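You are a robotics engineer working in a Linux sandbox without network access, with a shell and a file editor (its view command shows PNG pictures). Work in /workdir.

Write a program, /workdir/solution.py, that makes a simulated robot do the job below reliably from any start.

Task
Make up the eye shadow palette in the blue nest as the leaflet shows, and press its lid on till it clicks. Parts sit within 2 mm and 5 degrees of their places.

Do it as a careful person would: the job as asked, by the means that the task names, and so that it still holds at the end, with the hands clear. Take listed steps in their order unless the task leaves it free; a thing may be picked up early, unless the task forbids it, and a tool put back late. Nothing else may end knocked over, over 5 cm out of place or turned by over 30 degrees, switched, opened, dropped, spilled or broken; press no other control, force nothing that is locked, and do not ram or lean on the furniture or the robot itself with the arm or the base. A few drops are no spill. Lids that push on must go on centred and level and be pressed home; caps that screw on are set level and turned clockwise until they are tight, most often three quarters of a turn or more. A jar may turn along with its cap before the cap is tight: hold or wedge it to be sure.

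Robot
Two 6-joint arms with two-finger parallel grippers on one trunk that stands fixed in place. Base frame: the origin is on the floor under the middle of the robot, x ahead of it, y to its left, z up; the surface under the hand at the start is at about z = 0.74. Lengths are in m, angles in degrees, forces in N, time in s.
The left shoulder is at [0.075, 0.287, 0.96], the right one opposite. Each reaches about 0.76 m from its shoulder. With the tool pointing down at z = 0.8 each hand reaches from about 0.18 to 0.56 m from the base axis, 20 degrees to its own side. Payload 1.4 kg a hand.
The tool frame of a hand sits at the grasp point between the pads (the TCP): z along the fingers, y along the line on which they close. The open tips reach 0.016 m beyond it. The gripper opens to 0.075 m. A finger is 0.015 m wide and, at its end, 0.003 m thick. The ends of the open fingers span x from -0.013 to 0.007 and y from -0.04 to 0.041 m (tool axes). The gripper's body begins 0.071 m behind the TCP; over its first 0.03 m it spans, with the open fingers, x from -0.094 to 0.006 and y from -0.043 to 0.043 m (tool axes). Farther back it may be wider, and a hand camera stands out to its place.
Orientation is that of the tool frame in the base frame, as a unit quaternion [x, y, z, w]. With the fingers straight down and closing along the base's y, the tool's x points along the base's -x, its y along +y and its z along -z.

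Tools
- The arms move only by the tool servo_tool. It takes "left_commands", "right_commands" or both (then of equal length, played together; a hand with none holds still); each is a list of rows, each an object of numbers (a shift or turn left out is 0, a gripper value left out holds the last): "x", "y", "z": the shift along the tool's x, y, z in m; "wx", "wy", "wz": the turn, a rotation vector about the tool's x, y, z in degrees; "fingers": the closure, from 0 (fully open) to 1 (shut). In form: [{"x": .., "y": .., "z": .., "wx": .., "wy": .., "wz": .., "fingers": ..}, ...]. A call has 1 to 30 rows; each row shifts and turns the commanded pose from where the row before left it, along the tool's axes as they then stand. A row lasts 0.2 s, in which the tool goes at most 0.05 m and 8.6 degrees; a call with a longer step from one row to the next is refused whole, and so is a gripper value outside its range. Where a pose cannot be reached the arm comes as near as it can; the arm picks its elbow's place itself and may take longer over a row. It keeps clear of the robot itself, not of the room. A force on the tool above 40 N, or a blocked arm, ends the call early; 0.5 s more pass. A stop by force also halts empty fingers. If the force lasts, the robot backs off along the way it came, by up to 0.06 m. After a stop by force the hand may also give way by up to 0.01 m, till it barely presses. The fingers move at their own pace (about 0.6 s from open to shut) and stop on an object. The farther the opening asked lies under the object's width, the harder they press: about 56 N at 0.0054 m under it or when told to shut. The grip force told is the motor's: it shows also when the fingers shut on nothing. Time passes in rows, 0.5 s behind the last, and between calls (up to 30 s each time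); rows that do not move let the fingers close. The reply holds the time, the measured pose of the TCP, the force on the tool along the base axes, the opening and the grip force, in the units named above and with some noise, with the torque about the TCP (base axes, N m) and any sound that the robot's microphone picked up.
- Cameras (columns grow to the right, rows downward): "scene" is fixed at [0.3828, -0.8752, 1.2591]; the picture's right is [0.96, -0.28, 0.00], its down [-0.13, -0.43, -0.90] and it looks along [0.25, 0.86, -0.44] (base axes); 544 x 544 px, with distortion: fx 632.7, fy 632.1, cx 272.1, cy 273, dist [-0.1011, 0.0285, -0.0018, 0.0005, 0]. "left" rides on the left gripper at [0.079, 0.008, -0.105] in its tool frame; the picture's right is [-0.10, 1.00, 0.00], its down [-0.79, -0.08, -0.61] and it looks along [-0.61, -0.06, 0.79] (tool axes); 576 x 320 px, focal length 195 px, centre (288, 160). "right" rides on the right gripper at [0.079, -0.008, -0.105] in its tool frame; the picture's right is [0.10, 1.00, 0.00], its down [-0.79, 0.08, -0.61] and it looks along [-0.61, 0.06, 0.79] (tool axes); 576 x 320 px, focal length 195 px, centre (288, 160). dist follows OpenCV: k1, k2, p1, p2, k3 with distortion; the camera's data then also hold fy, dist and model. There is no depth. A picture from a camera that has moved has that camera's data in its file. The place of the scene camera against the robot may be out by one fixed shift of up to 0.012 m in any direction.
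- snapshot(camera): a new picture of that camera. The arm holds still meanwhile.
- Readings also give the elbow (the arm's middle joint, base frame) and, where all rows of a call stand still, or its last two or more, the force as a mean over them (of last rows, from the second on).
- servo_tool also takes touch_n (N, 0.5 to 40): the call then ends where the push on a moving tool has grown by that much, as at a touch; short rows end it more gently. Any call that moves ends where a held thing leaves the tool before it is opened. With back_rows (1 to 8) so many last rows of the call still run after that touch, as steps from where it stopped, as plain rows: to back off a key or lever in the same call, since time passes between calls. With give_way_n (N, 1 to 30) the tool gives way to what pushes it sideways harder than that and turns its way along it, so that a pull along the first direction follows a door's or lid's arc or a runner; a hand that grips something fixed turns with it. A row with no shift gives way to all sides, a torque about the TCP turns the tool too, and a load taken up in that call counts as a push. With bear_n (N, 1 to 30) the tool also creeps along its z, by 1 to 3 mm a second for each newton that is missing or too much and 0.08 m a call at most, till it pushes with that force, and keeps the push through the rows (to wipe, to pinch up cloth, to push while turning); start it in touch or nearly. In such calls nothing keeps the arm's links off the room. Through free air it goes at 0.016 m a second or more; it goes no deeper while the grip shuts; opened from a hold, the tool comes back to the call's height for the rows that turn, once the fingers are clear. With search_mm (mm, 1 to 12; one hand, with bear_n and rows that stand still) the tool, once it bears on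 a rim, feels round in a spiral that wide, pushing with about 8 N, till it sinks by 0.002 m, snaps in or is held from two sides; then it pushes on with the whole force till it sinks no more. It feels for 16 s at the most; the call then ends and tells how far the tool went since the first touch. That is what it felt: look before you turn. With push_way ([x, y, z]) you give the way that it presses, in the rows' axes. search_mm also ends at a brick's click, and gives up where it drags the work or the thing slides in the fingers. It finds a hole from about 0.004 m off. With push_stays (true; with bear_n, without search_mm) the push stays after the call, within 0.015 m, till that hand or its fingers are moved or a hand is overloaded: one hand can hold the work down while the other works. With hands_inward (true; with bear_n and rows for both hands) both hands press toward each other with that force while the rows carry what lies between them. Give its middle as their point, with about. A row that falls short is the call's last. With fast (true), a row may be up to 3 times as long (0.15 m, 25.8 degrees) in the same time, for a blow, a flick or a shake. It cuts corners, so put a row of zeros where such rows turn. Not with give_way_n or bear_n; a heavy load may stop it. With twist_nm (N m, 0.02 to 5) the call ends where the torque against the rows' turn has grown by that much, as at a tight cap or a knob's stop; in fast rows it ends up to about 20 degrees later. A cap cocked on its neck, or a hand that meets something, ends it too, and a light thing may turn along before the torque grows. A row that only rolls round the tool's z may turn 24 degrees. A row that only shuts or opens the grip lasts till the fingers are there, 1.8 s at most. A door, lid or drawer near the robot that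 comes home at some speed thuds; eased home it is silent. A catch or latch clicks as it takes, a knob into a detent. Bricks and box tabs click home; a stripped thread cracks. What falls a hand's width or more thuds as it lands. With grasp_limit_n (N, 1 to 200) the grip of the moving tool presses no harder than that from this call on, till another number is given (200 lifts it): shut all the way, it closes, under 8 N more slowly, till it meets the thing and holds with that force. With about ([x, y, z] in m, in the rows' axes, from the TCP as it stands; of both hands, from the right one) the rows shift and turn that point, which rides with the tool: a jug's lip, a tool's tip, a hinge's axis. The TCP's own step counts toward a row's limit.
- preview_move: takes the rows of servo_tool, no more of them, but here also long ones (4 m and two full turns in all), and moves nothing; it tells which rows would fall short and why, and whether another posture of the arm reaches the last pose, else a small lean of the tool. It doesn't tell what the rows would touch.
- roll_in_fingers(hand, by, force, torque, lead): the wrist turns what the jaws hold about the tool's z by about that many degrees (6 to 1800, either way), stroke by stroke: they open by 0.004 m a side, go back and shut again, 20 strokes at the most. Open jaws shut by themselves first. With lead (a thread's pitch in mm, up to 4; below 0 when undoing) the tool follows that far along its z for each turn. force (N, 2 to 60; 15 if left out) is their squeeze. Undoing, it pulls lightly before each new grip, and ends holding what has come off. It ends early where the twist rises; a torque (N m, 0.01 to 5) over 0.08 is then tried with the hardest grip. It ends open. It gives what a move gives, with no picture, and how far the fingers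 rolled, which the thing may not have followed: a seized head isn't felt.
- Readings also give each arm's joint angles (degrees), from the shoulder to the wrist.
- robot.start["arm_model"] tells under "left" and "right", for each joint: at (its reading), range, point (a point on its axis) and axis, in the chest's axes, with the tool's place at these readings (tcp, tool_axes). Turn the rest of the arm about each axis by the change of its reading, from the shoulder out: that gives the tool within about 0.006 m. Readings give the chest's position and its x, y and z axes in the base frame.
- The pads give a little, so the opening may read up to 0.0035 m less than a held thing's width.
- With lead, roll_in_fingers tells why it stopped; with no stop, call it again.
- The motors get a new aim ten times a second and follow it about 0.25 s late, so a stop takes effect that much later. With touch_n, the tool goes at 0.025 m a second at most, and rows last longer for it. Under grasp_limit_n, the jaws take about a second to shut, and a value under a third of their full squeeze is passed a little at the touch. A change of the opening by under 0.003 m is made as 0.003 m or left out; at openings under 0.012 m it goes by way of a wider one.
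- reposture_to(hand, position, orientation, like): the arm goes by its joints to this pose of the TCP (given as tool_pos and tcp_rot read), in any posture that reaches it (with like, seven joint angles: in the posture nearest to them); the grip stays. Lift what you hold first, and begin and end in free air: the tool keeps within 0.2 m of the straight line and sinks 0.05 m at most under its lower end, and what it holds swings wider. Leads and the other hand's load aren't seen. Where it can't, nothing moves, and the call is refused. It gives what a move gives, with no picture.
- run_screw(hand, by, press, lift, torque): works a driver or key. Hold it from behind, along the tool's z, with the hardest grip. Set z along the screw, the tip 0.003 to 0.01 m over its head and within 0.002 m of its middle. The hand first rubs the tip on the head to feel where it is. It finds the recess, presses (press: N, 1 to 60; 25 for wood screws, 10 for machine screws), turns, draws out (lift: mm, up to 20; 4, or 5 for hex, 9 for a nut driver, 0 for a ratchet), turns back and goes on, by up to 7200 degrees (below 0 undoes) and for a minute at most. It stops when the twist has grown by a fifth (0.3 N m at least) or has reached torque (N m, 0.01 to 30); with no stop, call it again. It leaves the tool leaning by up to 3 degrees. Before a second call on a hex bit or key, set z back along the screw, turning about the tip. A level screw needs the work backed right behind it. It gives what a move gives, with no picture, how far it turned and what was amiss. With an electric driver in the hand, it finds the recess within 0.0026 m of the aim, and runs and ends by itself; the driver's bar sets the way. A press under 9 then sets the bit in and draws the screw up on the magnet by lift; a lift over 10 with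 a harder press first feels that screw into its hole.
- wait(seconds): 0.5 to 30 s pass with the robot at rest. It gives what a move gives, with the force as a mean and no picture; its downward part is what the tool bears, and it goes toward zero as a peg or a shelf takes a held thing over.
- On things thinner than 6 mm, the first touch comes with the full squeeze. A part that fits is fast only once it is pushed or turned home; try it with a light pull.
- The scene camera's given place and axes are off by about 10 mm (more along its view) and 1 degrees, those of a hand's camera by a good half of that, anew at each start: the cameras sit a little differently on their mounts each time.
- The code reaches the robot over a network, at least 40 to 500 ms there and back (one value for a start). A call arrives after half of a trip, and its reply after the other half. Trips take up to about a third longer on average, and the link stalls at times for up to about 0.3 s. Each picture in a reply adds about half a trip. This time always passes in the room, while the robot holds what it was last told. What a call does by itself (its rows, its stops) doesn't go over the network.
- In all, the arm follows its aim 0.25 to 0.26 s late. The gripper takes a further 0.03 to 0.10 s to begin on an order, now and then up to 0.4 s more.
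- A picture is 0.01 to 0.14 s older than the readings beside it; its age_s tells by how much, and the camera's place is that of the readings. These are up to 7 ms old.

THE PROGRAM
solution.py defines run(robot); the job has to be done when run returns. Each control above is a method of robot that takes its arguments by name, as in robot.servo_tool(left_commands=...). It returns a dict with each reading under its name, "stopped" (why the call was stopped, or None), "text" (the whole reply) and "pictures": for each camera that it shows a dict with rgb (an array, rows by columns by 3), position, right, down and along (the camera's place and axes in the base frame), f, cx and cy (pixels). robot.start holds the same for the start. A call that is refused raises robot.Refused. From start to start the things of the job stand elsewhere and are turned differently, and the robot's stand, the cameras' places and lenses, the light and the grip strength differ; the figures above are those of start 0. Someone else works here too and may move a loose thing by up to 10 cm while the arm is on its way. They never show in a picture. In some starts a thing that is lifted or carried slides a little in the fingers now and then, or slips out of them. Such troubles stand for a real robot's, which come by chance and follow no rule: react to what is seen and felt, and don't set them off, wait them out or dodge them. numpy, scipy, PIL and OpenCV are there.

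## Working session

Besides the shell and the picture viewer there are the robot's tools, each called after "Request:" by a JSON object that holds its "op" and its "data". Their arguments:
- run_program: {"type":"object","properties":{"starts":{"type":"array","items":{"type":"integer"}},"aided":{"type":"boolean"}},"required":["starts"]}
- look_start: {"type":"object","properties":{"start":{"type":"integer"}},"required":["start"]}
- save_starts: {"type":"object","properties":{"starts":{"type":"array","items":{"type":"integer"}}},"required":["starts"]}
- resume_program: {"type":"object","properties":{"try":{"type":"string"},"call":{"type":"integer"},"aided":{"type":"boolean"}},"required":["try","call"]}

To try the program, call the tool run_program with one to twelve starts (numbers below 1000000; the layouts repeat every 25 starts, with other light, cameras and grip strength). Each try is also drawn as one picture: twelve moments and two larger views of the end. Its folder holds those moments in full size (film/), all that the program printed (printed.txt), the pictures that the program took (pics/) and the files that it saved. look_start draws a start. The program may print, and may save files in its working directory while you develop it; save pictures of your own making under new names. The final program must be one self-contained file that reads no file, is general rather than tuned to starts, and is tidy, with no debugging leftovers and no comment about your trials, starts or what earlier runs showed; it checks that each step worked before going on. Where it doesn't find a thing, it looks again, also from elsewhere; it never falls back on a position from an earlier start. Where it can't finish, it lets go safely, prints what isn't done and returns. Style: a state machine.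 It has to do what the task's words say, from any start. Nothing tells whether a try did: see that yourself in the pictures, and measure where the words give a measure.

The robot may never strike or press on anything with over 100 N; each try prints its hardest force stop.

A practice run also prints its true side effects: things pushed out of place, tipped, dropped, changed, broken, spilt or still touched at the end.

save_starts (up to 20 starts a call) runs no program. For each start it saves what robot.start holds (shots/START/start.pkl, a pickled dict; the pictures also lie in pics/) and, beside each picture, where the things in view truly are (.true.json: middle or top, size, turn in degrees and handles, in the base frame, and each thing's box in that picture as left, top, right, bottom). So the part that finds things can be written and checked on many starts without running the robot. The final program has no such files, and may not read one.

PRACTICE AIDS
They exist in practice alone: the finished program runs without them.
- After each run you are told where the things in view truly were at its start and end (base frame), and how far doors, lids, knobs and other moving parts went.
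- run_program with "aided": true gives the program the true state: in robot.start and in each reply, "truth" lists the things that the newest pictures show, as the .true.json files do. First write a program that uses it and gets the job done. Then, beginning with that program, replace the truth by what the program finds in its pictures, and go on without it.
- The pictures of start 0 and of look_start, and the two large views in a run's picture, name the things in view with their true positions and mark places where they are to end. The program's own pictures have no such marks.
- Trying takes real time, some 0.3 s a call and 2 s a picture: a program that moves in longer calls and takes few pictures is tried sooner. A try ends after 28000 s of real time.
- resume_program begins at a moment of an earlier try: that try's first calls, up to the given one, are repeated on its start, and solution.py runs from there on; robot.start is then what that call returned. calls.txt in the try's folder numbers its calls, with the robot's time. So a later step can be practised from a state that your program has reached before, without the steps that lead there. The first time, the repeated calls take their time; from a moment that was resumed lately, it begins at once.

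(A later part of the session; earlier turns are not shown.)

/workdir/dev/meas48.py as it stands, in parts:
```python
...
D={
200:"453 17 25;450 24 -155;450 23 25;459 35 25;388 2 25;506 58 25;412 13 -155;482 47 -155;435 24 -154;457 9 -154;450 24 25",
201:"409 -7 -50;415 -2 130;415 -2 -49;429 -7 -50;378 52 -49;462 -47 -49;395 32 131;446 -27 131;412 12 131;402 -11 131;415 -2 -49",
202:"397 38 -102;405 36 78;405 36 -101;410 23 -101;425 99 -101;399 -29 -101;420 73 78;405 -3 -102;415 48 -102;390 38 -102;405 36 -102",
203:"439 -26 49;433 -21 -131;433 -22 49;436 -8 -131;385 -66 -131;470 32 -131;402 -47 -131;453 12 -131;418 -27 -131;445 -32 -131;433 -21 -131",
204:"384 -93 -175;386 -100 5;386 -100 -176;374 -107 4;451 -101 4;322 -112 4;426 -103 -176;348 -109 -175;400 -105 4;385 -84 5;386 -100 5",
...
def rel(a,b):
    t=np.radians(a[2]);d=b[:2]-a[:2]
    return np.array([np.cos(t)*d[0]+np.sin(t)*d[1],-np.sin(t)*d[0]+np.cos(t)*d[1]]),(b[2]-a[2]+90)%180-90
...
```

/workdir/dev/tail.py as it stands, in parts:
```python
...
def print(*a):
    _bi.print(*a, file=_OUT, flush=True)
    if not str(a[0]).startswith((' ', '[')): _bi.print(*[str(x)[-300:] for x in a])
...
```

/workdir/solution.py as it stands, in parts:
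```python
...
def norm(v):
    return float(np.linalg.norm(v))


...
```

```bash
cd /workdir && cat >> dev/meas48.py <<'E'
print('against own seat')
for s,t in D.items():
    P=np.array([r.split() for r in t.split(';')],float)
    n,c,i=P[:3]; out=[]
    yaw=n[2]+np.mean([(p[2]-n[2]+90)%180-90 for p in P[2:10]])
    c=np.r_[c[:2],n[2]];i=np.r_[i[:2],yaw]
    out.append(rel(n,P[1])[0]-(0,7.9));out.append(rel(c,P[2])[0])
    for p in P[3:9]:
        d=rel(i,p)[0];out.append(d-(26*(round(d[0]/26+2.5)-2.5),6.95))
    out.append(rel(i,P[9])[0]-(0,-15.65));out.append(rel(c,P[10])[0])
    o=np.array(out);print(s,'worst %.1f'%np.linalg.norm(o,axis=1).max(),'case',np.round(o[0],1),'insert',np.round(o[1],1),'pans mean',np.round(o[2:8].mean(0),1),'appl',np.round(o[8],1))
E
python dev/meas48.py | sed -n '13,$p'; sed -n 420,640p solution.py; cat start0/pics/000_scene.true.json 2>/dev/null | head -c 1500; ls shots/0/pics
```

```text
against own seat
200 worst 1.1 case [ 0.2 -0.3] insert [-0.4 -0.9] pans mean [0.2 0.5] appl [0.4 0. ]
201 worst 1.7 case [ 0.  -0.1] insert [0. 0.] pans mean [0.1 0. ] appl [-1.7 -0.1]
202 worst 1.4 case [0.3 0.3] insert [-0.  0.] pans mean [-0.6  0.4] appl [1.  0.6]
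203 worst 1.3 case [-0.2 -0.1] insert [-0.8 -0.7] pans mean [-0.2  0.4] appl [0.3 0. ]
204 worst 1.6 case [-1.4 -0.8] insert [-0.  0.] pans mean [-0.4 -0.7] appl [-0.2 -0.4]
205 worst 1.0 case [-0.7 -0.7] insert [0. 0.] pans mean [ 0.5 -0. ] appl [ 0.5 -0.5]
206 worst 1.7 case [-0.8  1.5] insert [0. 0.] pans mean [-0.   0.3] appl [0.  0.7]
207 worst 1.1 case [-0.3 -0.7] insert [-0.5 -0.9] pans mean [0.  0.5] appl [0.1 0.4]
208 worst 1.7 case [-1.  -0.7] insert [0.5 1.3] pans mean [-0.2 -0.7] appl [-1.6 -0.4]
209 worst 1.8 case [ 0.2 -0.1] insert [ 0. -0.] pans mean [0.1 0.7] appl [1.  1.5]
210 worst 1.4 case [ 0.4 -0.8] insert [0.7 0.7] pans mean [-0.8 -0.3] appl [-0.9  0.1]
211 worst 0.8 case [-0.8 -0.3] insert [ 0. -0.] pans mean [0.1 0.1] appl [-0.7  0.4]
    return (b[1] - a[1]) * (eye[0] - a[0]) - (b[0] - a[0]) * (eye[1] - a[1]) > 0


def far_edges(corners, eye, weights):
    return [e for e in outline(corners, weights) if not faces_eye(e[0], e[1], eye)]


def near_edges(corners, eye, weights):
    return [e for e in outline(corners, weights) if faces_eye(e[0], e[1], eye)]


def nest_model(eye):
    edges = far_edges(rectangle(220, 110), eye, BLUISH / 30) + near_edges(rectangle(220, 110), eye, BRIGHT / 14)
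    edges += near_edges(rectangle(220, 110, z=-14.5), eye, BLUISH / 20)
    edges += far_edges(rectangle(171.7, 57.7, y=POCKET_Y), eye, -BRIGHT / 14)
    edges += outline(rectangle(162.8, 21.45, y=STRIP_Y), np.array([0.6, 0.4, 0, 0]) / 40)
    for shade, x in COLUMNS.items():
        step = np.r_[np.array(SHADES[shade]) - 243.0, 0]
        edges += outline(rectangle(20.8, 15.85, x, STRIP_Y), 3.5 * step / (step @ step))
    return edges


def case_model(eye):
    edges = far_edges(rectangle(169.8, 55.7), eye, -BRIGHT / 25)
    if norm(eye) > 240:
        edges += near_edges(rectangle(169.8, 55.7, z=-8.9), eye, -BRIGHT / 25)
        return edges + far_edges(rectangle(164.2, 50.1), eye, -BRIGHT / 12)
    return edges + outline(rectangle(164.2, 50.1), -BRIGHT / 12) + near_edges(rectangle(169.2, 55.1), eye, MAROON / 7)


def insert_model(eye):
    edges = outline(rectangle(162.55, 48.65), BRIGHT / 25)
    for recess in [(22.4, 27.3, x, WELL_Y) for x in COLUMNS.values()] + [(92.1, 9.5, 0, GROOVE_Y)]:
        edges += far_edges(rectangle(*recess), eye, -BRIGHT / 20)
    return edges


def lid_model(eye):
    return outline(rectangle(170, 55.8), -BLUISH / 30) + outline(rectangle(163.1, 48.9), BLUISH / 30)


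def pan_model(shade):
    brightness = np.mean(SHADES[shade])
    tint = np.r_[np.array(SHADES[shade]) - brightness, 0]
    bleed = (brightness - 150) / 80
    top = rectangle(19.8 + bleed, 24.8 + bleed)
    weights = tint / norm(tint) * min(4.5 / norm(tint), 0.09)
    return lambda eye: far_edges(top, eye, weights) + near_edges(top - (0, 0, 0.35), eye, weights)


def applicator_model(eye):
    edges = []
    pieces = (-29.1, 29.1, 7.0, -BRIGHT / 25), (30, 41.3, 7.6, -BLUISH / 25), (-41.3, -30, 7.6, -BLUISH / 25)
    for x0, x1, width, weights in pieces:
        for a, b in (((x0, -width / 2), (x1, -width / 2)), ((x1, width / 2), (x0, width / 2))):
            z = -4.85 if faces_eye(a, b, eye) else -0.8
            edges.append(((*a, z), (*b, z), weights))
    for end in (1, -1):
        z = -4.1 if end * eye[0] > 44.35 else -0.7
        edges.append(((end * 44.35, -end * 2.6, z), (end * 44.35, end * 2.6, z), -BLUISH / 25))
        edges.append(((end * 29.1, end * 3, -0.3), (end * 29.1, -end * 3, -0.3), -BLUISH / 25))
    return edges


def ramp(value, zero, one):
    return np.clip((value - zero) / (one - zero), 0, 1)


def warmth(rgb):
    return (rgb[..., 0] - rgb[..., 2]) / (rgb[..., 0] + rgb[..., 2] + 20)


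def like_sponge(rgb):
    return ramp(warmth(rgb), 0.02, 0.09) * ramp(rgb.mean(-1), 90, 140)


def hue_chroma_level(rgb):
    x, y = rgb[..., 0] - (rgb[..., 1] + rgb[..., 2]) / 2, 0.866 * (rgb[..., 1] - rgb[..., 2])
    return np.degrees(np.arctan2(y, x)), np.log(np.hypot(x, y) + 1), np.log(np.abs(rgb.mean(-1)) + 1)


def likeness_to(shade):
    ideal, hue_slack = hue_chroma_level(np.array(SHADES[shade], float)), 15 if shade == "cream" else 10

    def likeness(rgb):
        hue, chroma, level = (a - b for a, b in zip(hue_chroma_level(rgb), ideal))
        return np.exp(-0.5 * ((wrap(hue) / hue_slack) ** 2 + (chroma / 0.35) ** 2 + (level / 0.45) ** 2))
    return likeness


class Kind:
    """A kind of thing: its looks, where it is laid out, where it belongs and how it is taken.

    likeness tells from 0 to 1 how much a colour is like the thing's; stand is the height of its top as it is
    laid out; seat is its pose on its host, sink how deep it goes into the host, and bite how far the
    fingertips reach below its top. A thin part shifted by one of borders rests on the rim beside its seat.
    """

    def __init__(self, size, model, likeness, stand, host=None, seat=None, sink=0.0, bite=0.0, reversible=True):
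        self.length, self.width, self.height = size
        self.model, self.likeness, self.stand = model, likeness, stand
        self.host, self.seat, self.sink, self.bite = host, seat, sink, bite
        self.turns = (0, 180) if reversible else (0,)
        self.corners = block(*size)
        self.small, self.thin = self.length < 30, self.height < 8
        self.borders = (15.5, -15.7) if self.small else (-6.3,) if self.thin else (0.0,)


KINDS = {
    "nest": Kind((220, 110, 16), nest_model, lambda rgb: ramp(warmth(rgb), -0.15, -0.26), stand=756, reversible=False),
    "case": Kind((170, 56, 10), case_model, lambda rgb: ramp(rgb.mean(-1), 110, 60), stand=762,
                 host="nest", seat=shift(0, POCKET_Y, 6), sink=4, bite=5.3),
    "insert": Kind((162.6, 48.6, 10), insert_model, lambda rgb: ramp(rgb.mean(-1), 165, 225), stand=762,
                   host="case", seat=shift(z=4.2), sink=5.8, bite=5.3, reversible=False),
    **{shade: Kind((21, 26, 7), pan_model(shade), likeness_to(shade), stand=760,
                   host="insert", seat=shift(x, WELL_Y, 3.5), sink=3.5, bite=4.0) for shade, x in COLUMNS.items()},
    "applicator": Kind((89, 7, 7), applicator_model, lambda rgb: ramp(rgb.mean(-1), 120, 70), stand=759.7,
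                       host="insert", seat=shift(0, GROOVE_Y, 3.5), sink=3.5, bite=4.8),
    "lid": Kind((170, 56, 10.7), lid_model, lambda rgb: ramp(warmth(rgb), 0.06, 0.22), stand=762.7,
                host="case", seat=shift(z=10.7), sink=4.2, bite=5.5),
}
PARTS = list(KINDS)[1:]
APPLICATOR_MARKS = [(KINDS["applicator"].likeness, 54, 7, 0), (like_sponge, 11, 7, 37), (like_sponge, 11, 7, -37)]
TABLE, TRAY_FLOOR, PALETTE_TOP = 740.0, 744.0, 769.0

# The hand: its camera, and the outline of a finger by which the camera's true place is found.
MOUNTS = {"left": shift(79.4, 7.9, -104.7) @ rz(95.61) @ rx(-37.74),
          "right": shift(79.4, -7.9, -104.7) @ rz(84.39) @ rx(-37.74)}
FINGER_BACK = np.array([(5.1, 2.66, 15.3), (5.3, 4.38, 5.0), (5.1, 6.65, -7.1),
                        (5.6, 7.54, -13.15), (5.5, 14.29, -29.0), (5.6, 21.78, -47.0)])
FINGER_FACE = np.array([(3.0, 0.2, 15.1), (-6.3, 0.3, 15.3), (-10.95, 0.2, 9.1),
                        (-18.0, 0.2, 1.25), (-32.0, 1.14, -14.15), (-44.0, 1.9, -27.65)])
TIP = shift(z=15.8)
WIDEST = 75.0


def fingers_model(opening):
    edges = []
    for side in (1, -1):
        back, face = (p * (1, side, 1) + (0, side * opening / 2, 0) for p in (FINGER_BACK, FINGER_FACE))
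        edges += [(a, b, side * BRIGHT / 25) for a, b in zip(back, back[1:])]
        edges += [(a, b, -side * BRIGHT / 25) for a, b in zip(face, face[1:])]
    return lambda eye: edges


def gripper_shapes(opening):
    """Convex pieces of the fingers and the gripper's body, in the tool's frame."""
    tip = [(5, 0, 16), (5, 2.7, 16), (-6.5, 0, 16), (5.5, 7.6, -13), (5, 0, -13), (-31, 0, -13)]
    root = [(5.5, 7.6, -13), (5, 0, -13), (-31, 0, -13), (5.5, 23, -49), (5.5, 27, -62), (5, 0, -62), (-70, 2, -58)]
    shapes = [np.array(piece) * (1, side, 1) + (0, side * opening / 2, 0) for side in (1, -1) for piece in (tip, root)]
    return shapes + [block(100, opening + 56, 40, x=-44, z=-68)]


# ---------------------------------------------------------------- where everything is

JOINT_ERROR = spread(1.5, 1.5, 2.0, 2.5, 2.5, 3.5)
POSTURE_ERROR = spread(1.3, 1.3, 1.3, 0.3, 0.3, 0.3)
SLACK = spread(0.25, 0.25, 0.25, 0.08, 0.08, 0.08)


def along_ray(T, sigma):
    """A spread, in the frame T of a thing before the camera, along the line of sight."""
    ray = np.r_[T[:3, :3].T @ T[:3, 3] / norm(T[:3, 3]), 0, 0, 0]
    return sigma ** 2 * np.outer(ray, ray)


def evidence(kind, found):
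    """What a fit tells, allowing for a small thing's outline being a poor guide to its distance and tilt."""
    if kind.small:
        doubt = along_ray(found.T, 4 * (norm(found.T[:3, 3]) / 140) ** 2) + spread(0.2, 0.2, 0.2, 6, 6, 1)
    elif kind.thin:
        doubt = along_ray(found.T, 1.5) + spread(0.2, 0.3, 0.2, 20, 1, 0.5)
    else:
        doubt = along_ray(found.T, 0.4) + spread(0.1, 0.1, 0.1, 0.05, 0.05, 0.05)
    soften = np.linalg.inv(np.eye(6) + found.information @ doubt)
    return soften @ found.information, soften @ found.pull


class World:
    """A Kalman filter over the errors of the arms' readings and the poses of the things.

    An arm has an offset in each joint, and a further error of its tool that changes with its posture.
    A thing that lies in the nest is kept in the nest's frame, any other in the base frame.
    """

    def __init__(self):
        keys = [(side, what) for side in SIDE for what in ("joints", "tool")] + list(KINDS)
        self.slot = {key: slice(6 * k, 6 * k + 6) for k, key in enumerate(keys)}
        self.cov = np.zeros((6 * len(keys),) * 2)
        self.errors = {key: np.zeros(6) for key in keys[:4]}
        self.poses, self.nested = {}, set()
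        for side in SIDE:
            self.loosen((side, "joints"), JOINT_ERROR)
            self.loosen((side, "tool"), POSTURE_ERROR)

    def tool(self, side, q):
        return forward(side, q + self.errors[side, "joints"]) @ from_vector(self.errors[side, "tool"])

    def joints(self, side, tool):
        """The readings at which the tool truly has this pose."""
        offsets = self.errors[side, "joints"]
        return joints_for(side, tool @ inv(from_vector(self.errors[side, "tool"])), JOINT_LOW[2] + offsets[2]) - offsets

    def knows(self, name):
        return name in self.poses and (name not in self.nested or "nest" in self.poses)

    def pose(self, name):
        return self.poses["nest"] @ self.poses[name] if name in self.nested else self.poses[name]

    def seat(self, name):
        return self.pose(KINDS[name].host) @ KINDS[name].seat

    def over_nest(self, name, T):
        """Whether the part, at this pose, would be over some of the nest."""
        outlines = carry(T, KINDS[name].corners), carry(self.poses["nest"], KINDS["nest"].corners)
        return overlap(*(corners[:4] for corners in outlines))

    def spread_of(self, name):
        return self.cov[self.slot[name], self.slot[name]]

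    def loosen(self, key, cov, keep=1.0):
000_left.json
000_left.png
000_left.true.json
000_right.json
000_right.png
000_right.true.json
000_scene.json
000_scene.png
000_scene.true.json
```

View /workdir/start0/pics/000_scene.png

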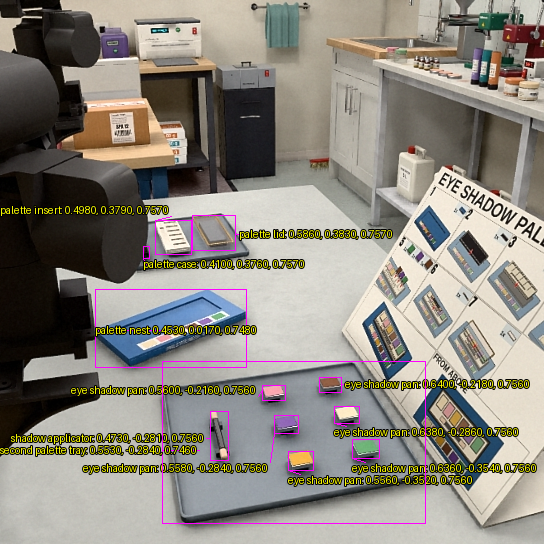

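```bash
cd /workdir && head -c 900 shots/0/pics/000_scene.true.json; echo; ls runs/046_start100; cat dev/tail.py; sed -n 1180,1355p solution.py
```

```text
{"time_s": 0.0, "things": [{"name": "palette nest", "centre": [0.453, 0.017, 0.748], "size": [0.22, 0.11, 0.016], "yaw": 25.0, "tilt": 0, "foot_top_z": [0.74, 0.756], "box": [95, 289, 246, 367]}, {"name": "palette case", "centre": [0.41, 0.376, 0.757], "size": [0.17, 0.056, 0.01], "yaw": -88.0, "tilt": 0, "foot_top_z": [0.752, 0.762], "box": [143, 246, 149, 258]}, {"name": "palette insert", "centre": [0.498, 0.379, 0.757], "size": [0.163, 0.049, 0.01], "yaw": -88.0, "tilt": 0, "foot_top_z": [0.752, 0.762], "box": [155, 220, 191, 254]}, {"name": "eye shadow pan", "centre": [0.64, -0.218, 0.756], "size": [0.021, 0.026, 0.007], "yaw": -92.0, "tilt": 0, "foot_top_z": [0.753, 0.76], "box": [319, 377, 341, 392]}, {"name": "eye shadow pan", "centre": [0.638, -0.286, 0.756], "size": [0.021, 0.026, 0.007], "yaw": -92.0, "tilt": 0, "foot_top_z": [0.753, 0.76], "box": [334, 406, 359, 423]}, {"name"
calls.txt
dev.txt
film
film.png
log.pkl
moves.pkl
pics
printed.txt
solution.py

# ---- dev tail
import pickle as _pk, traceback as _tb
np.set_printoptions(precision=1, suppress=True, linewidth=170)
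_LOG = []
import builtins as _bi
_OUT = open('dev.txt', 'w')
def print(*a):
    _bi.print(*a, file=_OUT, flush=True)
    if not str(a[0]).startswith((' ', '[')): _bi.print(*[str(x)[-300:] for x in a])
_look = Arm.look
def _l(self):
    v = _look(self); _LOG.append(dict(side=self.side, rgb=np.clip(v.rgb, 0, 255).astype('u1'), hidden=v.hidden, cam=self.camera, mount=self.mount, q=self.q, opening=self.opening, fits=[], state=_STATE[0], truth=_TRUTH[0], call=_N[0])); return v
Arm.look = _l
_STATE = ['']; _TRUTH = [None]; _N = [0]
def TRACE(view, name, kind, guess, found):
    _LOG[-1]['fits'].append((name, kind, guess, found.T, found.share, found.count, found.cov))
class _R:
    def __init__(s, r): s._r = r; s.start = r.start; s.Refused = r.Refused
    def __getattr__(s, n):
        def f(**k):
            o = getattr(s._r, n)(**k); _N[0] += 1
            if n == 'snapshot': _TRUTH[0] = [t for t in o.get('truth', []) if 'palette' in t['name'] or 'shadow' in t['name']]
            if o.get('stopped'): print('   STOP', _N[0], o['stopped'])
            for line in o.get('text', '').split('\n'):
                if 'sound' in line.lower() or 'heard' in line.lower() or 'short' in line: print('   SOUND', _N[0], line[:300])
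            return o
        return f
def _wrap(name):
    fn = getattr(Job, name)
    def g(self, *a):
        _STATE[0] = name + ' ' + str(self.wanted if name == 'search' else self.part); print('[%s c%d p%d]' % (_STATE[0], _N[0], len(_LOG))); return fn(self, *a)
    setattr(Job, name, g)
for _n in list(Job.__dict__):
    if _n in STATES_: _wrap(_n)
_MOVES = []
_send = Arm.send
def _s(self, rows, **o):
    c, l = self.command.copy(), self.lag.copy(); r = _send(self, rows, **o)
    _MOVES.append((self.side, _N[0], _STATE[0], c, l, self.q.copy(), r, sys._getframe(2).f_code.co_name, self.reply[self.side + '_force'])); return r
Arm.send = _s
import sys
_run = run
def run(robot):
    try: _run(_R(robot))
    except Exception: print(_tb.format_exc())
    _pk.dump(_LOG, open('log.pkl', 'wb')); _pk.dump(_MOVES, open('moves.pkl', 'wb'))
        self.levelled.discard(name)

    def discover(self, arm, view, name, close=False):
        """Looks for an unknown thing all over the picture; gives the places that deserve a closer look.

        From close by, a part is also found where it lies on the nest or does not lie flat.
        """
        world, view, mask = self.world, view.expecting(COLOURS.get(name)), self.mask_for(arm, view, name)
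        if name != "nest" and not world.knows("nest"):
            return []
        places = candidates(view, arm.camera, name, mask)
        sightings = []
        for k, (score, place) in enumerate(places):
            ray = (arm.camera - place)[:3, 3]
            raised = shift(*ray * (PALETTE_TOP - place[2, 3]) / ray[2]) @ place
            on_nest = name != "nest" and world.over_nest(name, raised)
            places[k] = score, raised if on_nest else place
            if close or not on_nest:
                sightings += confirm(view, arm.camera, name, mask, places[k][1])
        if not sightings and close and name != "nest":
            near = [place for _, place in places if norm((place - arm.camera)[:3, 3]) < 230]
            poses = (leaning(view, arm.camera, name, mask, place) for place in near)
            sightings = [sighting for place in poses for sighting in confirm(view, arm.camera, name, mask, place)]
        if not sightings:
            return [place for score, place in places if score > max(0.15, 0.5 * places[0][0])]
        guess, found = max(sightings, key=lambda sighting: sighting[1].share)
        doubt = spread(50, 50, 0.1, 0.05, 0.05, 30) if name == "nest" else spread(50, 50, 7, 4, 4, 30)
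        world.put(name, arm.camera @ guess, doubt)
        world.update(world.sensitivity(arm.side, arm.q, name), *evidence(KINDS[name], found))
        return []

    def observe(self, arm, names=KINDS):
        """Takes a picture and refines the known things in it; gives the picture and the things that showed."""
        view = arm.look()
        seen = {arm.load.name} if arm.load and arm.load.refresh(view, arm.mount) else set()
        return view, seen | {name for name in names if self.world.knows(name) and self.track(arm, view, name)}


# ---------------------------------------------------------------- the job

PINCH = 4.6
CATCH = 2.0  # how far the lid stands proud until it is pressed
ASTRAY = 25.0  # a hand that ends this far from its aim has not moved freely
DETOUR_COST = 14.0
LOOKOUTS = [(x, y) for x in (300, 430, 560) for y in (-360, -180, 0, 180, 360)]
AHEAD, LEFT, RIGHT = (430, 0), (520, 320), (520, -320)  # where the search for a thing begins
NUDGED = spread(0.5, 0.5, 0, 0, 0, 0.3)
LET_GO = spread(1.5, 1.5, 2.0, 4, 4, 3)
SEATED = spread(0.5, 0.5, 0.1, 0.1, 0.1, 0.3)


class Job:
    """The state machine. Each state does one step, checks it and returns the next state."""

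    def __init__(self, robot):
        self.world = World()
        self.sight = Sight(self.world)
        self.arms = [Arm(robot, self.world, side) for side in SIDE]
        self.done, self.doubted, self.trays, self.attempts, self.tries = [], [], [], [], collections.Counter()
        self.whereabouts = {name: AHEAD if name == "nest" else LEFT if kind.length > 100 else RIGHT
                            for name, kind in KINDS.items()}
        self.part = self.wanted = self.plan = self.arm = None
        self.direct, self.turn, self.border, self.rise = True, 0, 0.0, 0.0
        self.lead, self.landings = np.zeros(3), 0

    def count_try(self, what, limit):
        self.tries[self.part, what] += 1
        if self.tries[self.part, what] > limit:
            raise Stuck(f"too many tries to {what} the {self.part or 'palette'}")

    def take_over(self, arm):
        """Parks the other hand, so that this one has the table to itself."""
        for other in self.arms:
            park = flat(290, SIDE[other.side] * 380, 950, 0) @ DOWN
            if other is not arm and norm((other.tool - park)[:3, 3]) > 60:
                other.travel(park, step=45)
        self.arm = arm

    def look_at(self, points, nearest, arms=(), anew=False):
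        """Moves the loaded hand, or else the better placed one, to see the points; tells whether it could."""
        arms = arms or [arm for arm in self.arms if arm.load] or self.arms
        views = {arm: vantage(arm, points, nearest, anew) for arm in arms}
        leftness = points[:, 1].mean() / 15
        arm = min(views, key=lambda arm: views[arm][0] + 8 * (arm is not self.arm) - SIDE[arm.side] * leftness)
        tool = views[arm][1]
        if tool is not None:
            self.take_over(arm)
            arm.travel(tool, opening=None if arm.load else WIDEST)
            if not arm.is_at(tool, ASTRAY):
                arm.anchor()
        return tool is not None and (arm.calibrated or arm.calibrate(arm.look()))

    def outline_of(self, name, margin=0):
        return carry(self.world.pose(name), rectangle(KINDS[name].length + 2 * margin, KINDS[name].width + 2 * margin))

    def missing(self, name):
        """Gives up what is known of a thing's place, and goes on to look for it."""
        if self.world.knows(name):
            self.whereabouts[name] = self.world.pose(name)[:2, 3]
        self.sight.lose(name)
        self.wanted = name
        return self.search

    def take_stock(self, wanted, close=False):
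        """Brings what is known up to date with the hand's picture; gives the places that look like the wanted thing."""
        world, arm = self.world, self.arm
        view, seen = self.sight.observe(arm)
        for name in set(world.poses) - world.nested - seen:
            T = inv(arm.camera) @ world.pose(name)
            if norm(T[:3, 3]) < 350 and in_frame(view, T, name):
                self.sight.lose(name)
        unknown = [name for name in KINDS if name not in world.poses and not (arm.load and arm.load.name == name)]
        return {name: self.sight.discover(arm, view, name, close and name == wanted) for name in unknown}[wanted]

    def look_at_part(self):
        """Looks at the part to be taken; if it is not as it was, finds it anew and gives the state to go on with."""
        view, seen = self.sight.observe(self.arm)
        if self.part in seen or self.sight.catch_up(self.arm, view, self.part):
            return None
        search = self.missing(self.part)
        self.sight.discover(self.arm, view, self.part, close=True)
        return self.choose if self.world.knows(self.part) else search

    def lying(self):
        """The part's pose as the fingers meet it: a thin part is taken from above, however it leans."""
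        T = self.world.pose(self.part)
        return levelled(T) if KINDS[self.part].thin else T

    def lies_awkwardly(self):
        """Whether the part is thin and cannot be gripped to a known depth where it is."""
        T = self.world.pose(self.part)
        return KINDS[self.part].thin and (tilt_of(T) > 12 or self.world.over_nest(self.part, T))

    def hindrance(self, pick):
        """What speaks against a grip as the part lies: things under the fingertips, a slant, and failed attempts."""
        world, tips = self.world, pick.goal @ pick.grip.tool @ TIP
        feet = [carry(tips, rectangle(14, 9, y=side * (pick.grip.span / 2 + 5))) for side in (1, -1)]
        others = [name for name in KINDS
                  if name != self.part and world.knows(name) and world.pose(name)[2, 3] > tips[2, 3] + 1.5]
        cost = 20 * sum(overlap(foot, self.outline_of(name)) for foot in feet for name in others)
        cost += 12 * sum(norm((tips - other)[:3, 3]) < 12 and abs(tips[:3, 1] @ other[:3, 1]) > 0.85
                         for other in self.attempts)
        if KINDS[self.part].thin:
            tool = inv(world.pose(self.part)) @ tips @ inv(TIP)
            eye = (tool @ pick.arm.mount)[:3, 3]
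            cost += 80 * max(abs(tool[2, 1]) - 0.15, 0) + 60 * max(0.7 - eye[2] / norm(eye), 0)
        return cost

    def at_part(self, height):
        """The tool pose this high over the planned grip."""
        return shift(z=height) @ self.lying() @ self.plan.grip.tool

    def seats(self):
        return [levelled(self.world.seat(self.part)) @ rz(turn) for turn in KINDS[self.part].turns]

    def free_spots(self):
        """Poses on the bare table at which the part can be put down."""
        world, kind = self.world, KINDS[self.part]
        taken = self.trays + [self.outline_of(name, 8) for name in KINDS if world.knows(name) and name != self.part]
        taken += [] if world.knows("nest") else [rectangle(300, 300, *self.whereabouts["nest"])]
        places = itertools.product(range(440, 270, -32), range(-360, 361, 60), range(0, 360, 30))
        spots = (flat(x, y, TABLE + kind.height, yaw) for x, y, yaw in places)
        room = rectangle(kind.length + 50, kind.width + 50)
        return [spot for spot in spots if not any(overlap(carry(spot, room), other) for other in taken)]

    def over_seat(self, height, aside=0.0):
        """The tool pose that holds the part's foot this high over the rim of its seat."""
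        x, y, yaw = self.lead
        seat = levelled(self.world.seat(self.part)) @ flat(x, y + aside, KINDS[self.part].sink + height, yaw)
        return seat @ rz(self.turn) @ inv(self.arm.load.T)

    def seat_in_reach(self):
        """Chooses which way round the held part goes in; tells whether the arm can put it there."""
        arm, seat = self.arm, self.world.seat(self.part)
        costs = {turn: strain(arm, seat @ rz(turn) @ inv(arm.load.T), 1.5) for turn in KINDS[self.part].turns}
        self.turn = min(costs, key=costs.get)
```

```bash
cd /workdir && sed -n 1394,1668p solution.py
```

```text
    # ------------------------------------------------------------ states

    def survey(self):
        """Finds the nest and, by what lies on them, the two trays; lets each hand see the nest."""
        world = self.world
        for name in ("nest", "insert", "applicator"):
            if not world.knows(name):
                return self.missing(name)
        for arm in sorted(self.arms, key=lambda arm: arm is not self.arm):
            if self.look_at(self.outline_of("nest"), 220, [arm]) and "nest" not in self.sight.observe(arm)[1]:
                return self.missing("nest")
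        for name, beyond in (("insert", 0), ("applicator", 80)):
            T = levelled(world.pose(name))
            self.trays.append(carry(T, rectangle(240, 280, y=beyond * np.sign(T[0, 1]))))
        return self.choose

    def search(self):
        """Looks for the wanted thing from one place after another, and closer at what is like it."""
        name, world = self.wanted, self.world
        self.count_try("find what is needed for", 12)
        start, kind, tried = self.whereabouts[name], KINDS[name], []
        for x, y in [start] + sorted(LOOKOUTS, key=lambda spot: norm(np.subtract(spot, start))):
            if not self.look_at(rectangle(200, 200, x, y, 760), 290):
                continue
            for place, looks in zip(self.take_stock(name), (3, 1)):
                if any(norm((place - other)[:2, 3]) < 15 for other in tried):
                    continue
                tried.append(place)
                surroundings = carry(place, rectangle(kind.length + 40, kind.width + 40))
                for look in range(looks):
                    if not world.knows(name) and self.look_at(surroundings, 160, anew=look > 0):
                        self.take_stock(name, close=True)
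            if world.knows(name):
                return self.bring if self.arm.load else self.choose if self.trays else self.survey
        raise Stuck(f"the {name} is nowhere to be seen")

    def choose(self):
        """Picks the next part, and the hand and grip that carry it to its seat or to a place for a new grip."""
        world = self.world
        self.part = part = next((name for name in PARTS if name not in self.done), None)
        if part is None:
            return self.press
        for name in ("nest", part):
            if not world.knows(name):
                return self.missing(name)
        self.count_try("reach", 16)
        if part not in world.nested and norm(world.off_seat(part, world.pose(part))[:3, 3]) < 8:
            self.doubted.append(part)
        if self.doubted:
            return self.inspect
        picks = holds(self.arms, part, [self.lying()])
        picks = by_cost(pick._replace(cost=pick.cost + self.hindrance(pick)) for pick in picks)
        upright = [] if self.lies_awkwardly() else [pick for pick in picks if abs(pick.grip.cant) <= 6]
        self.plan, self.direct = best_carry(upright, self.seats()), True
        if self.plan.cost > DETOUR_COST:
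            detour = best_detour(picks, holds(self.arms, part, self.seats()), self.free_spots())
            if detour.cost + DETOUR_COST * (1 + self.tries[part, "put aside"]) < self.plan.cost:
                self.plan, self.direct = detour, False
        if self.plan is NO_PLAN:
            return self.missing(part)
        return self.approach

    def approach(self):
        """Brings the open fingers just over the part, by sight."""
        arm = self.plan.arm
        self.take_over(arm)
        self.attempts.append(self.at_part(0) @ TIP)
        self.rise = 0.5
        arm.travel(self.at_part(42), opening=min(self.plan.grip.span + 10, WIDEST))
        if not arm.is_at(self.at_part(42), ASTRAY):
            return self.missing(self.part)
        for height in (20, 12, 12, 12, 12, 12):
            trouble = self.look_at_part()
            if trouble or strain(arm, self.at_part(0), 2.5) == np.inf:
                return trouble or self.choose
            arm.lower(self.at_part(height))
            if height == 12 and arm.is_at(self.at_part(height), (4.5, 2.5, 4)):
                return self.feel if KINDS[self.part].thin and not self.lies_awkwardly() else self.centre
        return self.choose

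    def feel(self):
        """Lowers the fingertips onto the floor beside a thin part, to know how deep they will grip it."""
        part, arm = self.part, self.arm
        trouble = self.look_at_part()
        if trouble:
            return trouble
        on_stand = self.world.pose(part)[2, 3] > KINDS[part].stand - 5
        arm.land(self.at_part(0), OVERTRAVEL + (11 if on_stand else 3))
        if self.sight.felt_floor(arm, part):
            return self.centre
        arm.go(self.at_part(30))
        return self.missing(part)

    def centre(self):
        """Corrects the open fingers' place until they stand evenly round the part, at the right depth."""
        arm = self.arm
        for patience in np.arange(1, 2.5, 0.2):
            arm.lower(self.at_part(self.rise))
            trouble = self.look_at_part()
            if trouble or arm.is_at(self.at_part(self.rise), patience * np.array([2.5, 1.5, 1])):
                return trouble or self.grasp
        arm.go(self.at_part(30))
        return self.choose

    def grasp(self):
        """Shuts the fingers, checks the grip's width and depth, and lifts the part straight up."""
        arm, part, span = self.arm, self.part, self.plan.grip.span
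        self.count_try("grip", 14)
        arm.set_fingers(span - PINCH)
        if not arm.grips(span):
            self.let_go(14)
            return self.missing(part)
        aim = arm.aim
        arm.go(shift(z=-OVERTRAVEL) @ aim, step=3)
        too_high = (arm.tool @ TIP - self.at_part(0) @ TIP)[2, 3]
        if abs(too_high) > (1.3 if KINDS[part].thin else 2.0):
            arm.go(aim)
            arm.set_fingers(span + 10)
            self.rise = np.clip(self.rise - 0.5 * too_high, -1.5, 2)
            return self.centre
        held = inv(arm.tool) @ self.lying()
        held[1, 3] = 0
        self.sight.lose(part)
        arm.load, self.attempts = Load(part, held), []
        arm.lift(aim, 36)
        return self.watch(needed=()) or (self.bring if self.direct else self.put_aside)

    def put_aside(self):
        """Sets the part down on the table, where it can be taken with a grip that reaches its seat."""
        arm = self.arm
        self.count_try("put aside", 5)
        held = self.plan._replace(cost=0.0, grip=self.plan.grip._replace(tool=inv(arm.load.T)))
        spot = best_detour([held], holds(self.arms, self.part, self.seats()), self.free_spots()).goal
        if spot is None:
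            raise Stuck(f"the seat of the {self.part} is out of reach")
        return self.set_down(spot) or self.choose

    def set_down(self, spot):
        arm = self.arm
        arm.travel(shift(z=30) @ spot @ inv(arm.load.T), step=22)
        trouble = self.watch(needed=())
        if trouble:
            return trouble
        tool = spot @ inv(arm.load.T)
        arm.land(shift(z=max(TABLE - arm.lowest_tip(tool), 0)) @ tool)
        self.world.put(self.part, spot @ shift(*gap(spot, arm.tool @ arm.load.T)[:2]), spread(3, 3, 1, 1, 1, 3))
        self.let_go(12)
        self.sight.observe(arm)

    def bring(self):
        """Carries the part over its seat, if the grip reaches there."""
        arm, kind = self.arm, KINDS[self.part]
        self.lead, self.landings = np.zeros(3), 0
        if not self.seat_in_reach():
            return self.put_aside
        self.border = min(kind.borders, key=lambda aside: round(strain(arm, self.over_seat(0, aside), -np.inf) / 4))
        arm.travel(self.over_seat(30), step=22)
        for hand in self.arms:
            hand.clicked = False
        for lowerings in range(5):
            trouble = self.watch()
            if trouble or not self.seat_in_reach():
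                return trouble or self.put_aside
            if lowerings and arm.is_at(self.over_seat(10, self.border), 4.5):
                break
            arm.lower(self.over_seat(10, self.border))
        return self.gauge if kind.thin else self.insert

    def gauge(self):
        """Rests a thin part on the border beside its seat, which tells exactly how far down it is held."""
        arm, kind = self.arm, KINDS[self.part]
        self.count_try("seat", 60)
        arm.land(self.over_seat(0, self.border), 7)
        trouble = self.watch()
        if trouble:
            return trouble
        x, y, z = self.held_off_seat()[:3, 3] - (0, self.border, kind.sink)
        self.correct_aim()
        if max(abs(x), abs(y)) > 3.5 and self.landings < 4:
            return self.gauge
        arm.load.move_along_ray(arm.tool, arm.mount, np.clip(z, -3, 3.5))
        return self.insert

    def insert(self):
        """Lowers the part into its seat; if it stays on the rim, corrects the aim for another try."""
        arm, kind = self.arm, KINDS[self.part]
        self.count_try("seat", 60)
        arm.land(self.over_seat(0), kind.sink + 3.5)
        self.world.loosen("nest", NUDGED)
        trouble = self.watch()
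        if trouble:
            return trouble
        off = self.held_off_seat()
        on_fingers = kind.sink - kind.height + (arm.tool @ arm.load.T)[2, 3] - arm.lowest_tip(arm.tool)
        stop = max(on_fingers, CATCH if self.part == "lid" else 0)
        if carry(off, kind.corners[:4])[:, 2].max() < (kind.sink + stop) / 2 + 0.3 and np.abs(off[:2, 3]).max() < 2.5:
            self.let_go(4 if kind.thin else 16)
            self.world.put(self.part, self.world.seat(self.part), LET_GO, nested=True)
            self.doubted = [name for name in self.done if KINDS[name].thin and self.part == "applicator"] + [self.part]
            return self.inspect
        if np.abs(off[:2, 3]).max() > 8:
            return self.bring
        self.correct_aim()
        if self.landings < 16:
            return self.gauge if kind.thin and self.landings == 8 else self.insert
        self.doubted = [name for name in self.done if KINDS[name].thin] or list(self.done)
        return self.put_aside

    def inspect(self):
        """Checks that the doubted parts lie in their seats: from more than one side, unless one was just put there."""
        world, arm = self.world, self.arm
        names, self.doubted = self.doubted, []
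        views = 1 if names == [self.part] and self.part in world.nested else 2
        for name in names:
            world.put(name, world.seat(name) @ world.off_seat(name, world.pose(name)), LET_GO, nested=True)
        seen = collections.Counter(self.sight.observe(arm)[1])
        for _ in range(3):
            if all(seen[name] >= views and self.is_seated(name) for name in names):
                break
            if self.look_at(np.vstack([self.outline_of(name, 12) for name in names]), 150, [arm], anew=True):
                seen.update(self.sight.observe(arm)[1])
        self.done = [name for name in self.done if name not in names]
        for name in names:
            if not seen[name]:
                self.whereabouts[name] = world.pose(name)[:2, 3]
                self.sight.lose(name)
            elif self.is_seated(name):
                self.done.append(name)
                if name != "lid":
                    world.pin(name, world.seat(name), SEATED)
        return self.choose

    def press(self):
        """Presses on the middle of the lid with shut fingers until it clicks."""
        world = self.world
        self.count_try("press", 4)
        tools = (rz(heading) @ DOWN @ ry(-lean) @ inv(TIP) for heading in range(0, 360, 30) for lean in (0, 8, 16))
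        top = levelled(world.pose("lid"))
        ways = [(strain(arm, top @ tool) + tilt_of(tool @ DOWN) ** 2 / 20 + 3 * (arm is not self.arm), arm, tool)
                for tool in tools for arm in self.arms]
        _, arm, tool = min(ways, key=lambda way: way[0])
        self.take_over(arm)
        arm.travel(shift(z=25) @ top @ tool, opening=15)
        if "nest" not in self.sight.observe(arm)[1]:
            return self.missing("nest")
        arm.land(levelled(world.pose("lid")) @ tool)
        arm.press_till_click()
        if not any(hand.clicked for hand in self.arms):
            self.doubted = ["lid"]
            return self.inspect
        print("The palette is made up, and its lid has clicked.")
        return self.finish

    def give_up(self):
        """Tells what is left undone, and puts down what is held."""
        arm = self.arm
        print("Not done:", ", ".join([name for name in PARTS if name not in self.done] + ["pressing the lid on"]))
        if arm and arm.load:
            self.set_down(min(self.free_spots(), key=lambda spot: strain(arm, spot @ inv(arm.load.T), -np.inf)))
        return self.finish

    def finish(self):
        """Takes both hands out of the way."""
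        self.take_over(None)


def run(robot):
    job = Job(robot)
    state = job.survey
    while state:
        try:
            state = state()
        except (Stuck, robot.Refused, np.linalg.LinAlgError) as reason:
            print("Stopped:", reason)
            state = {job.give_up: job.finish, job.finish: None}.get(state, job.give_up)
```

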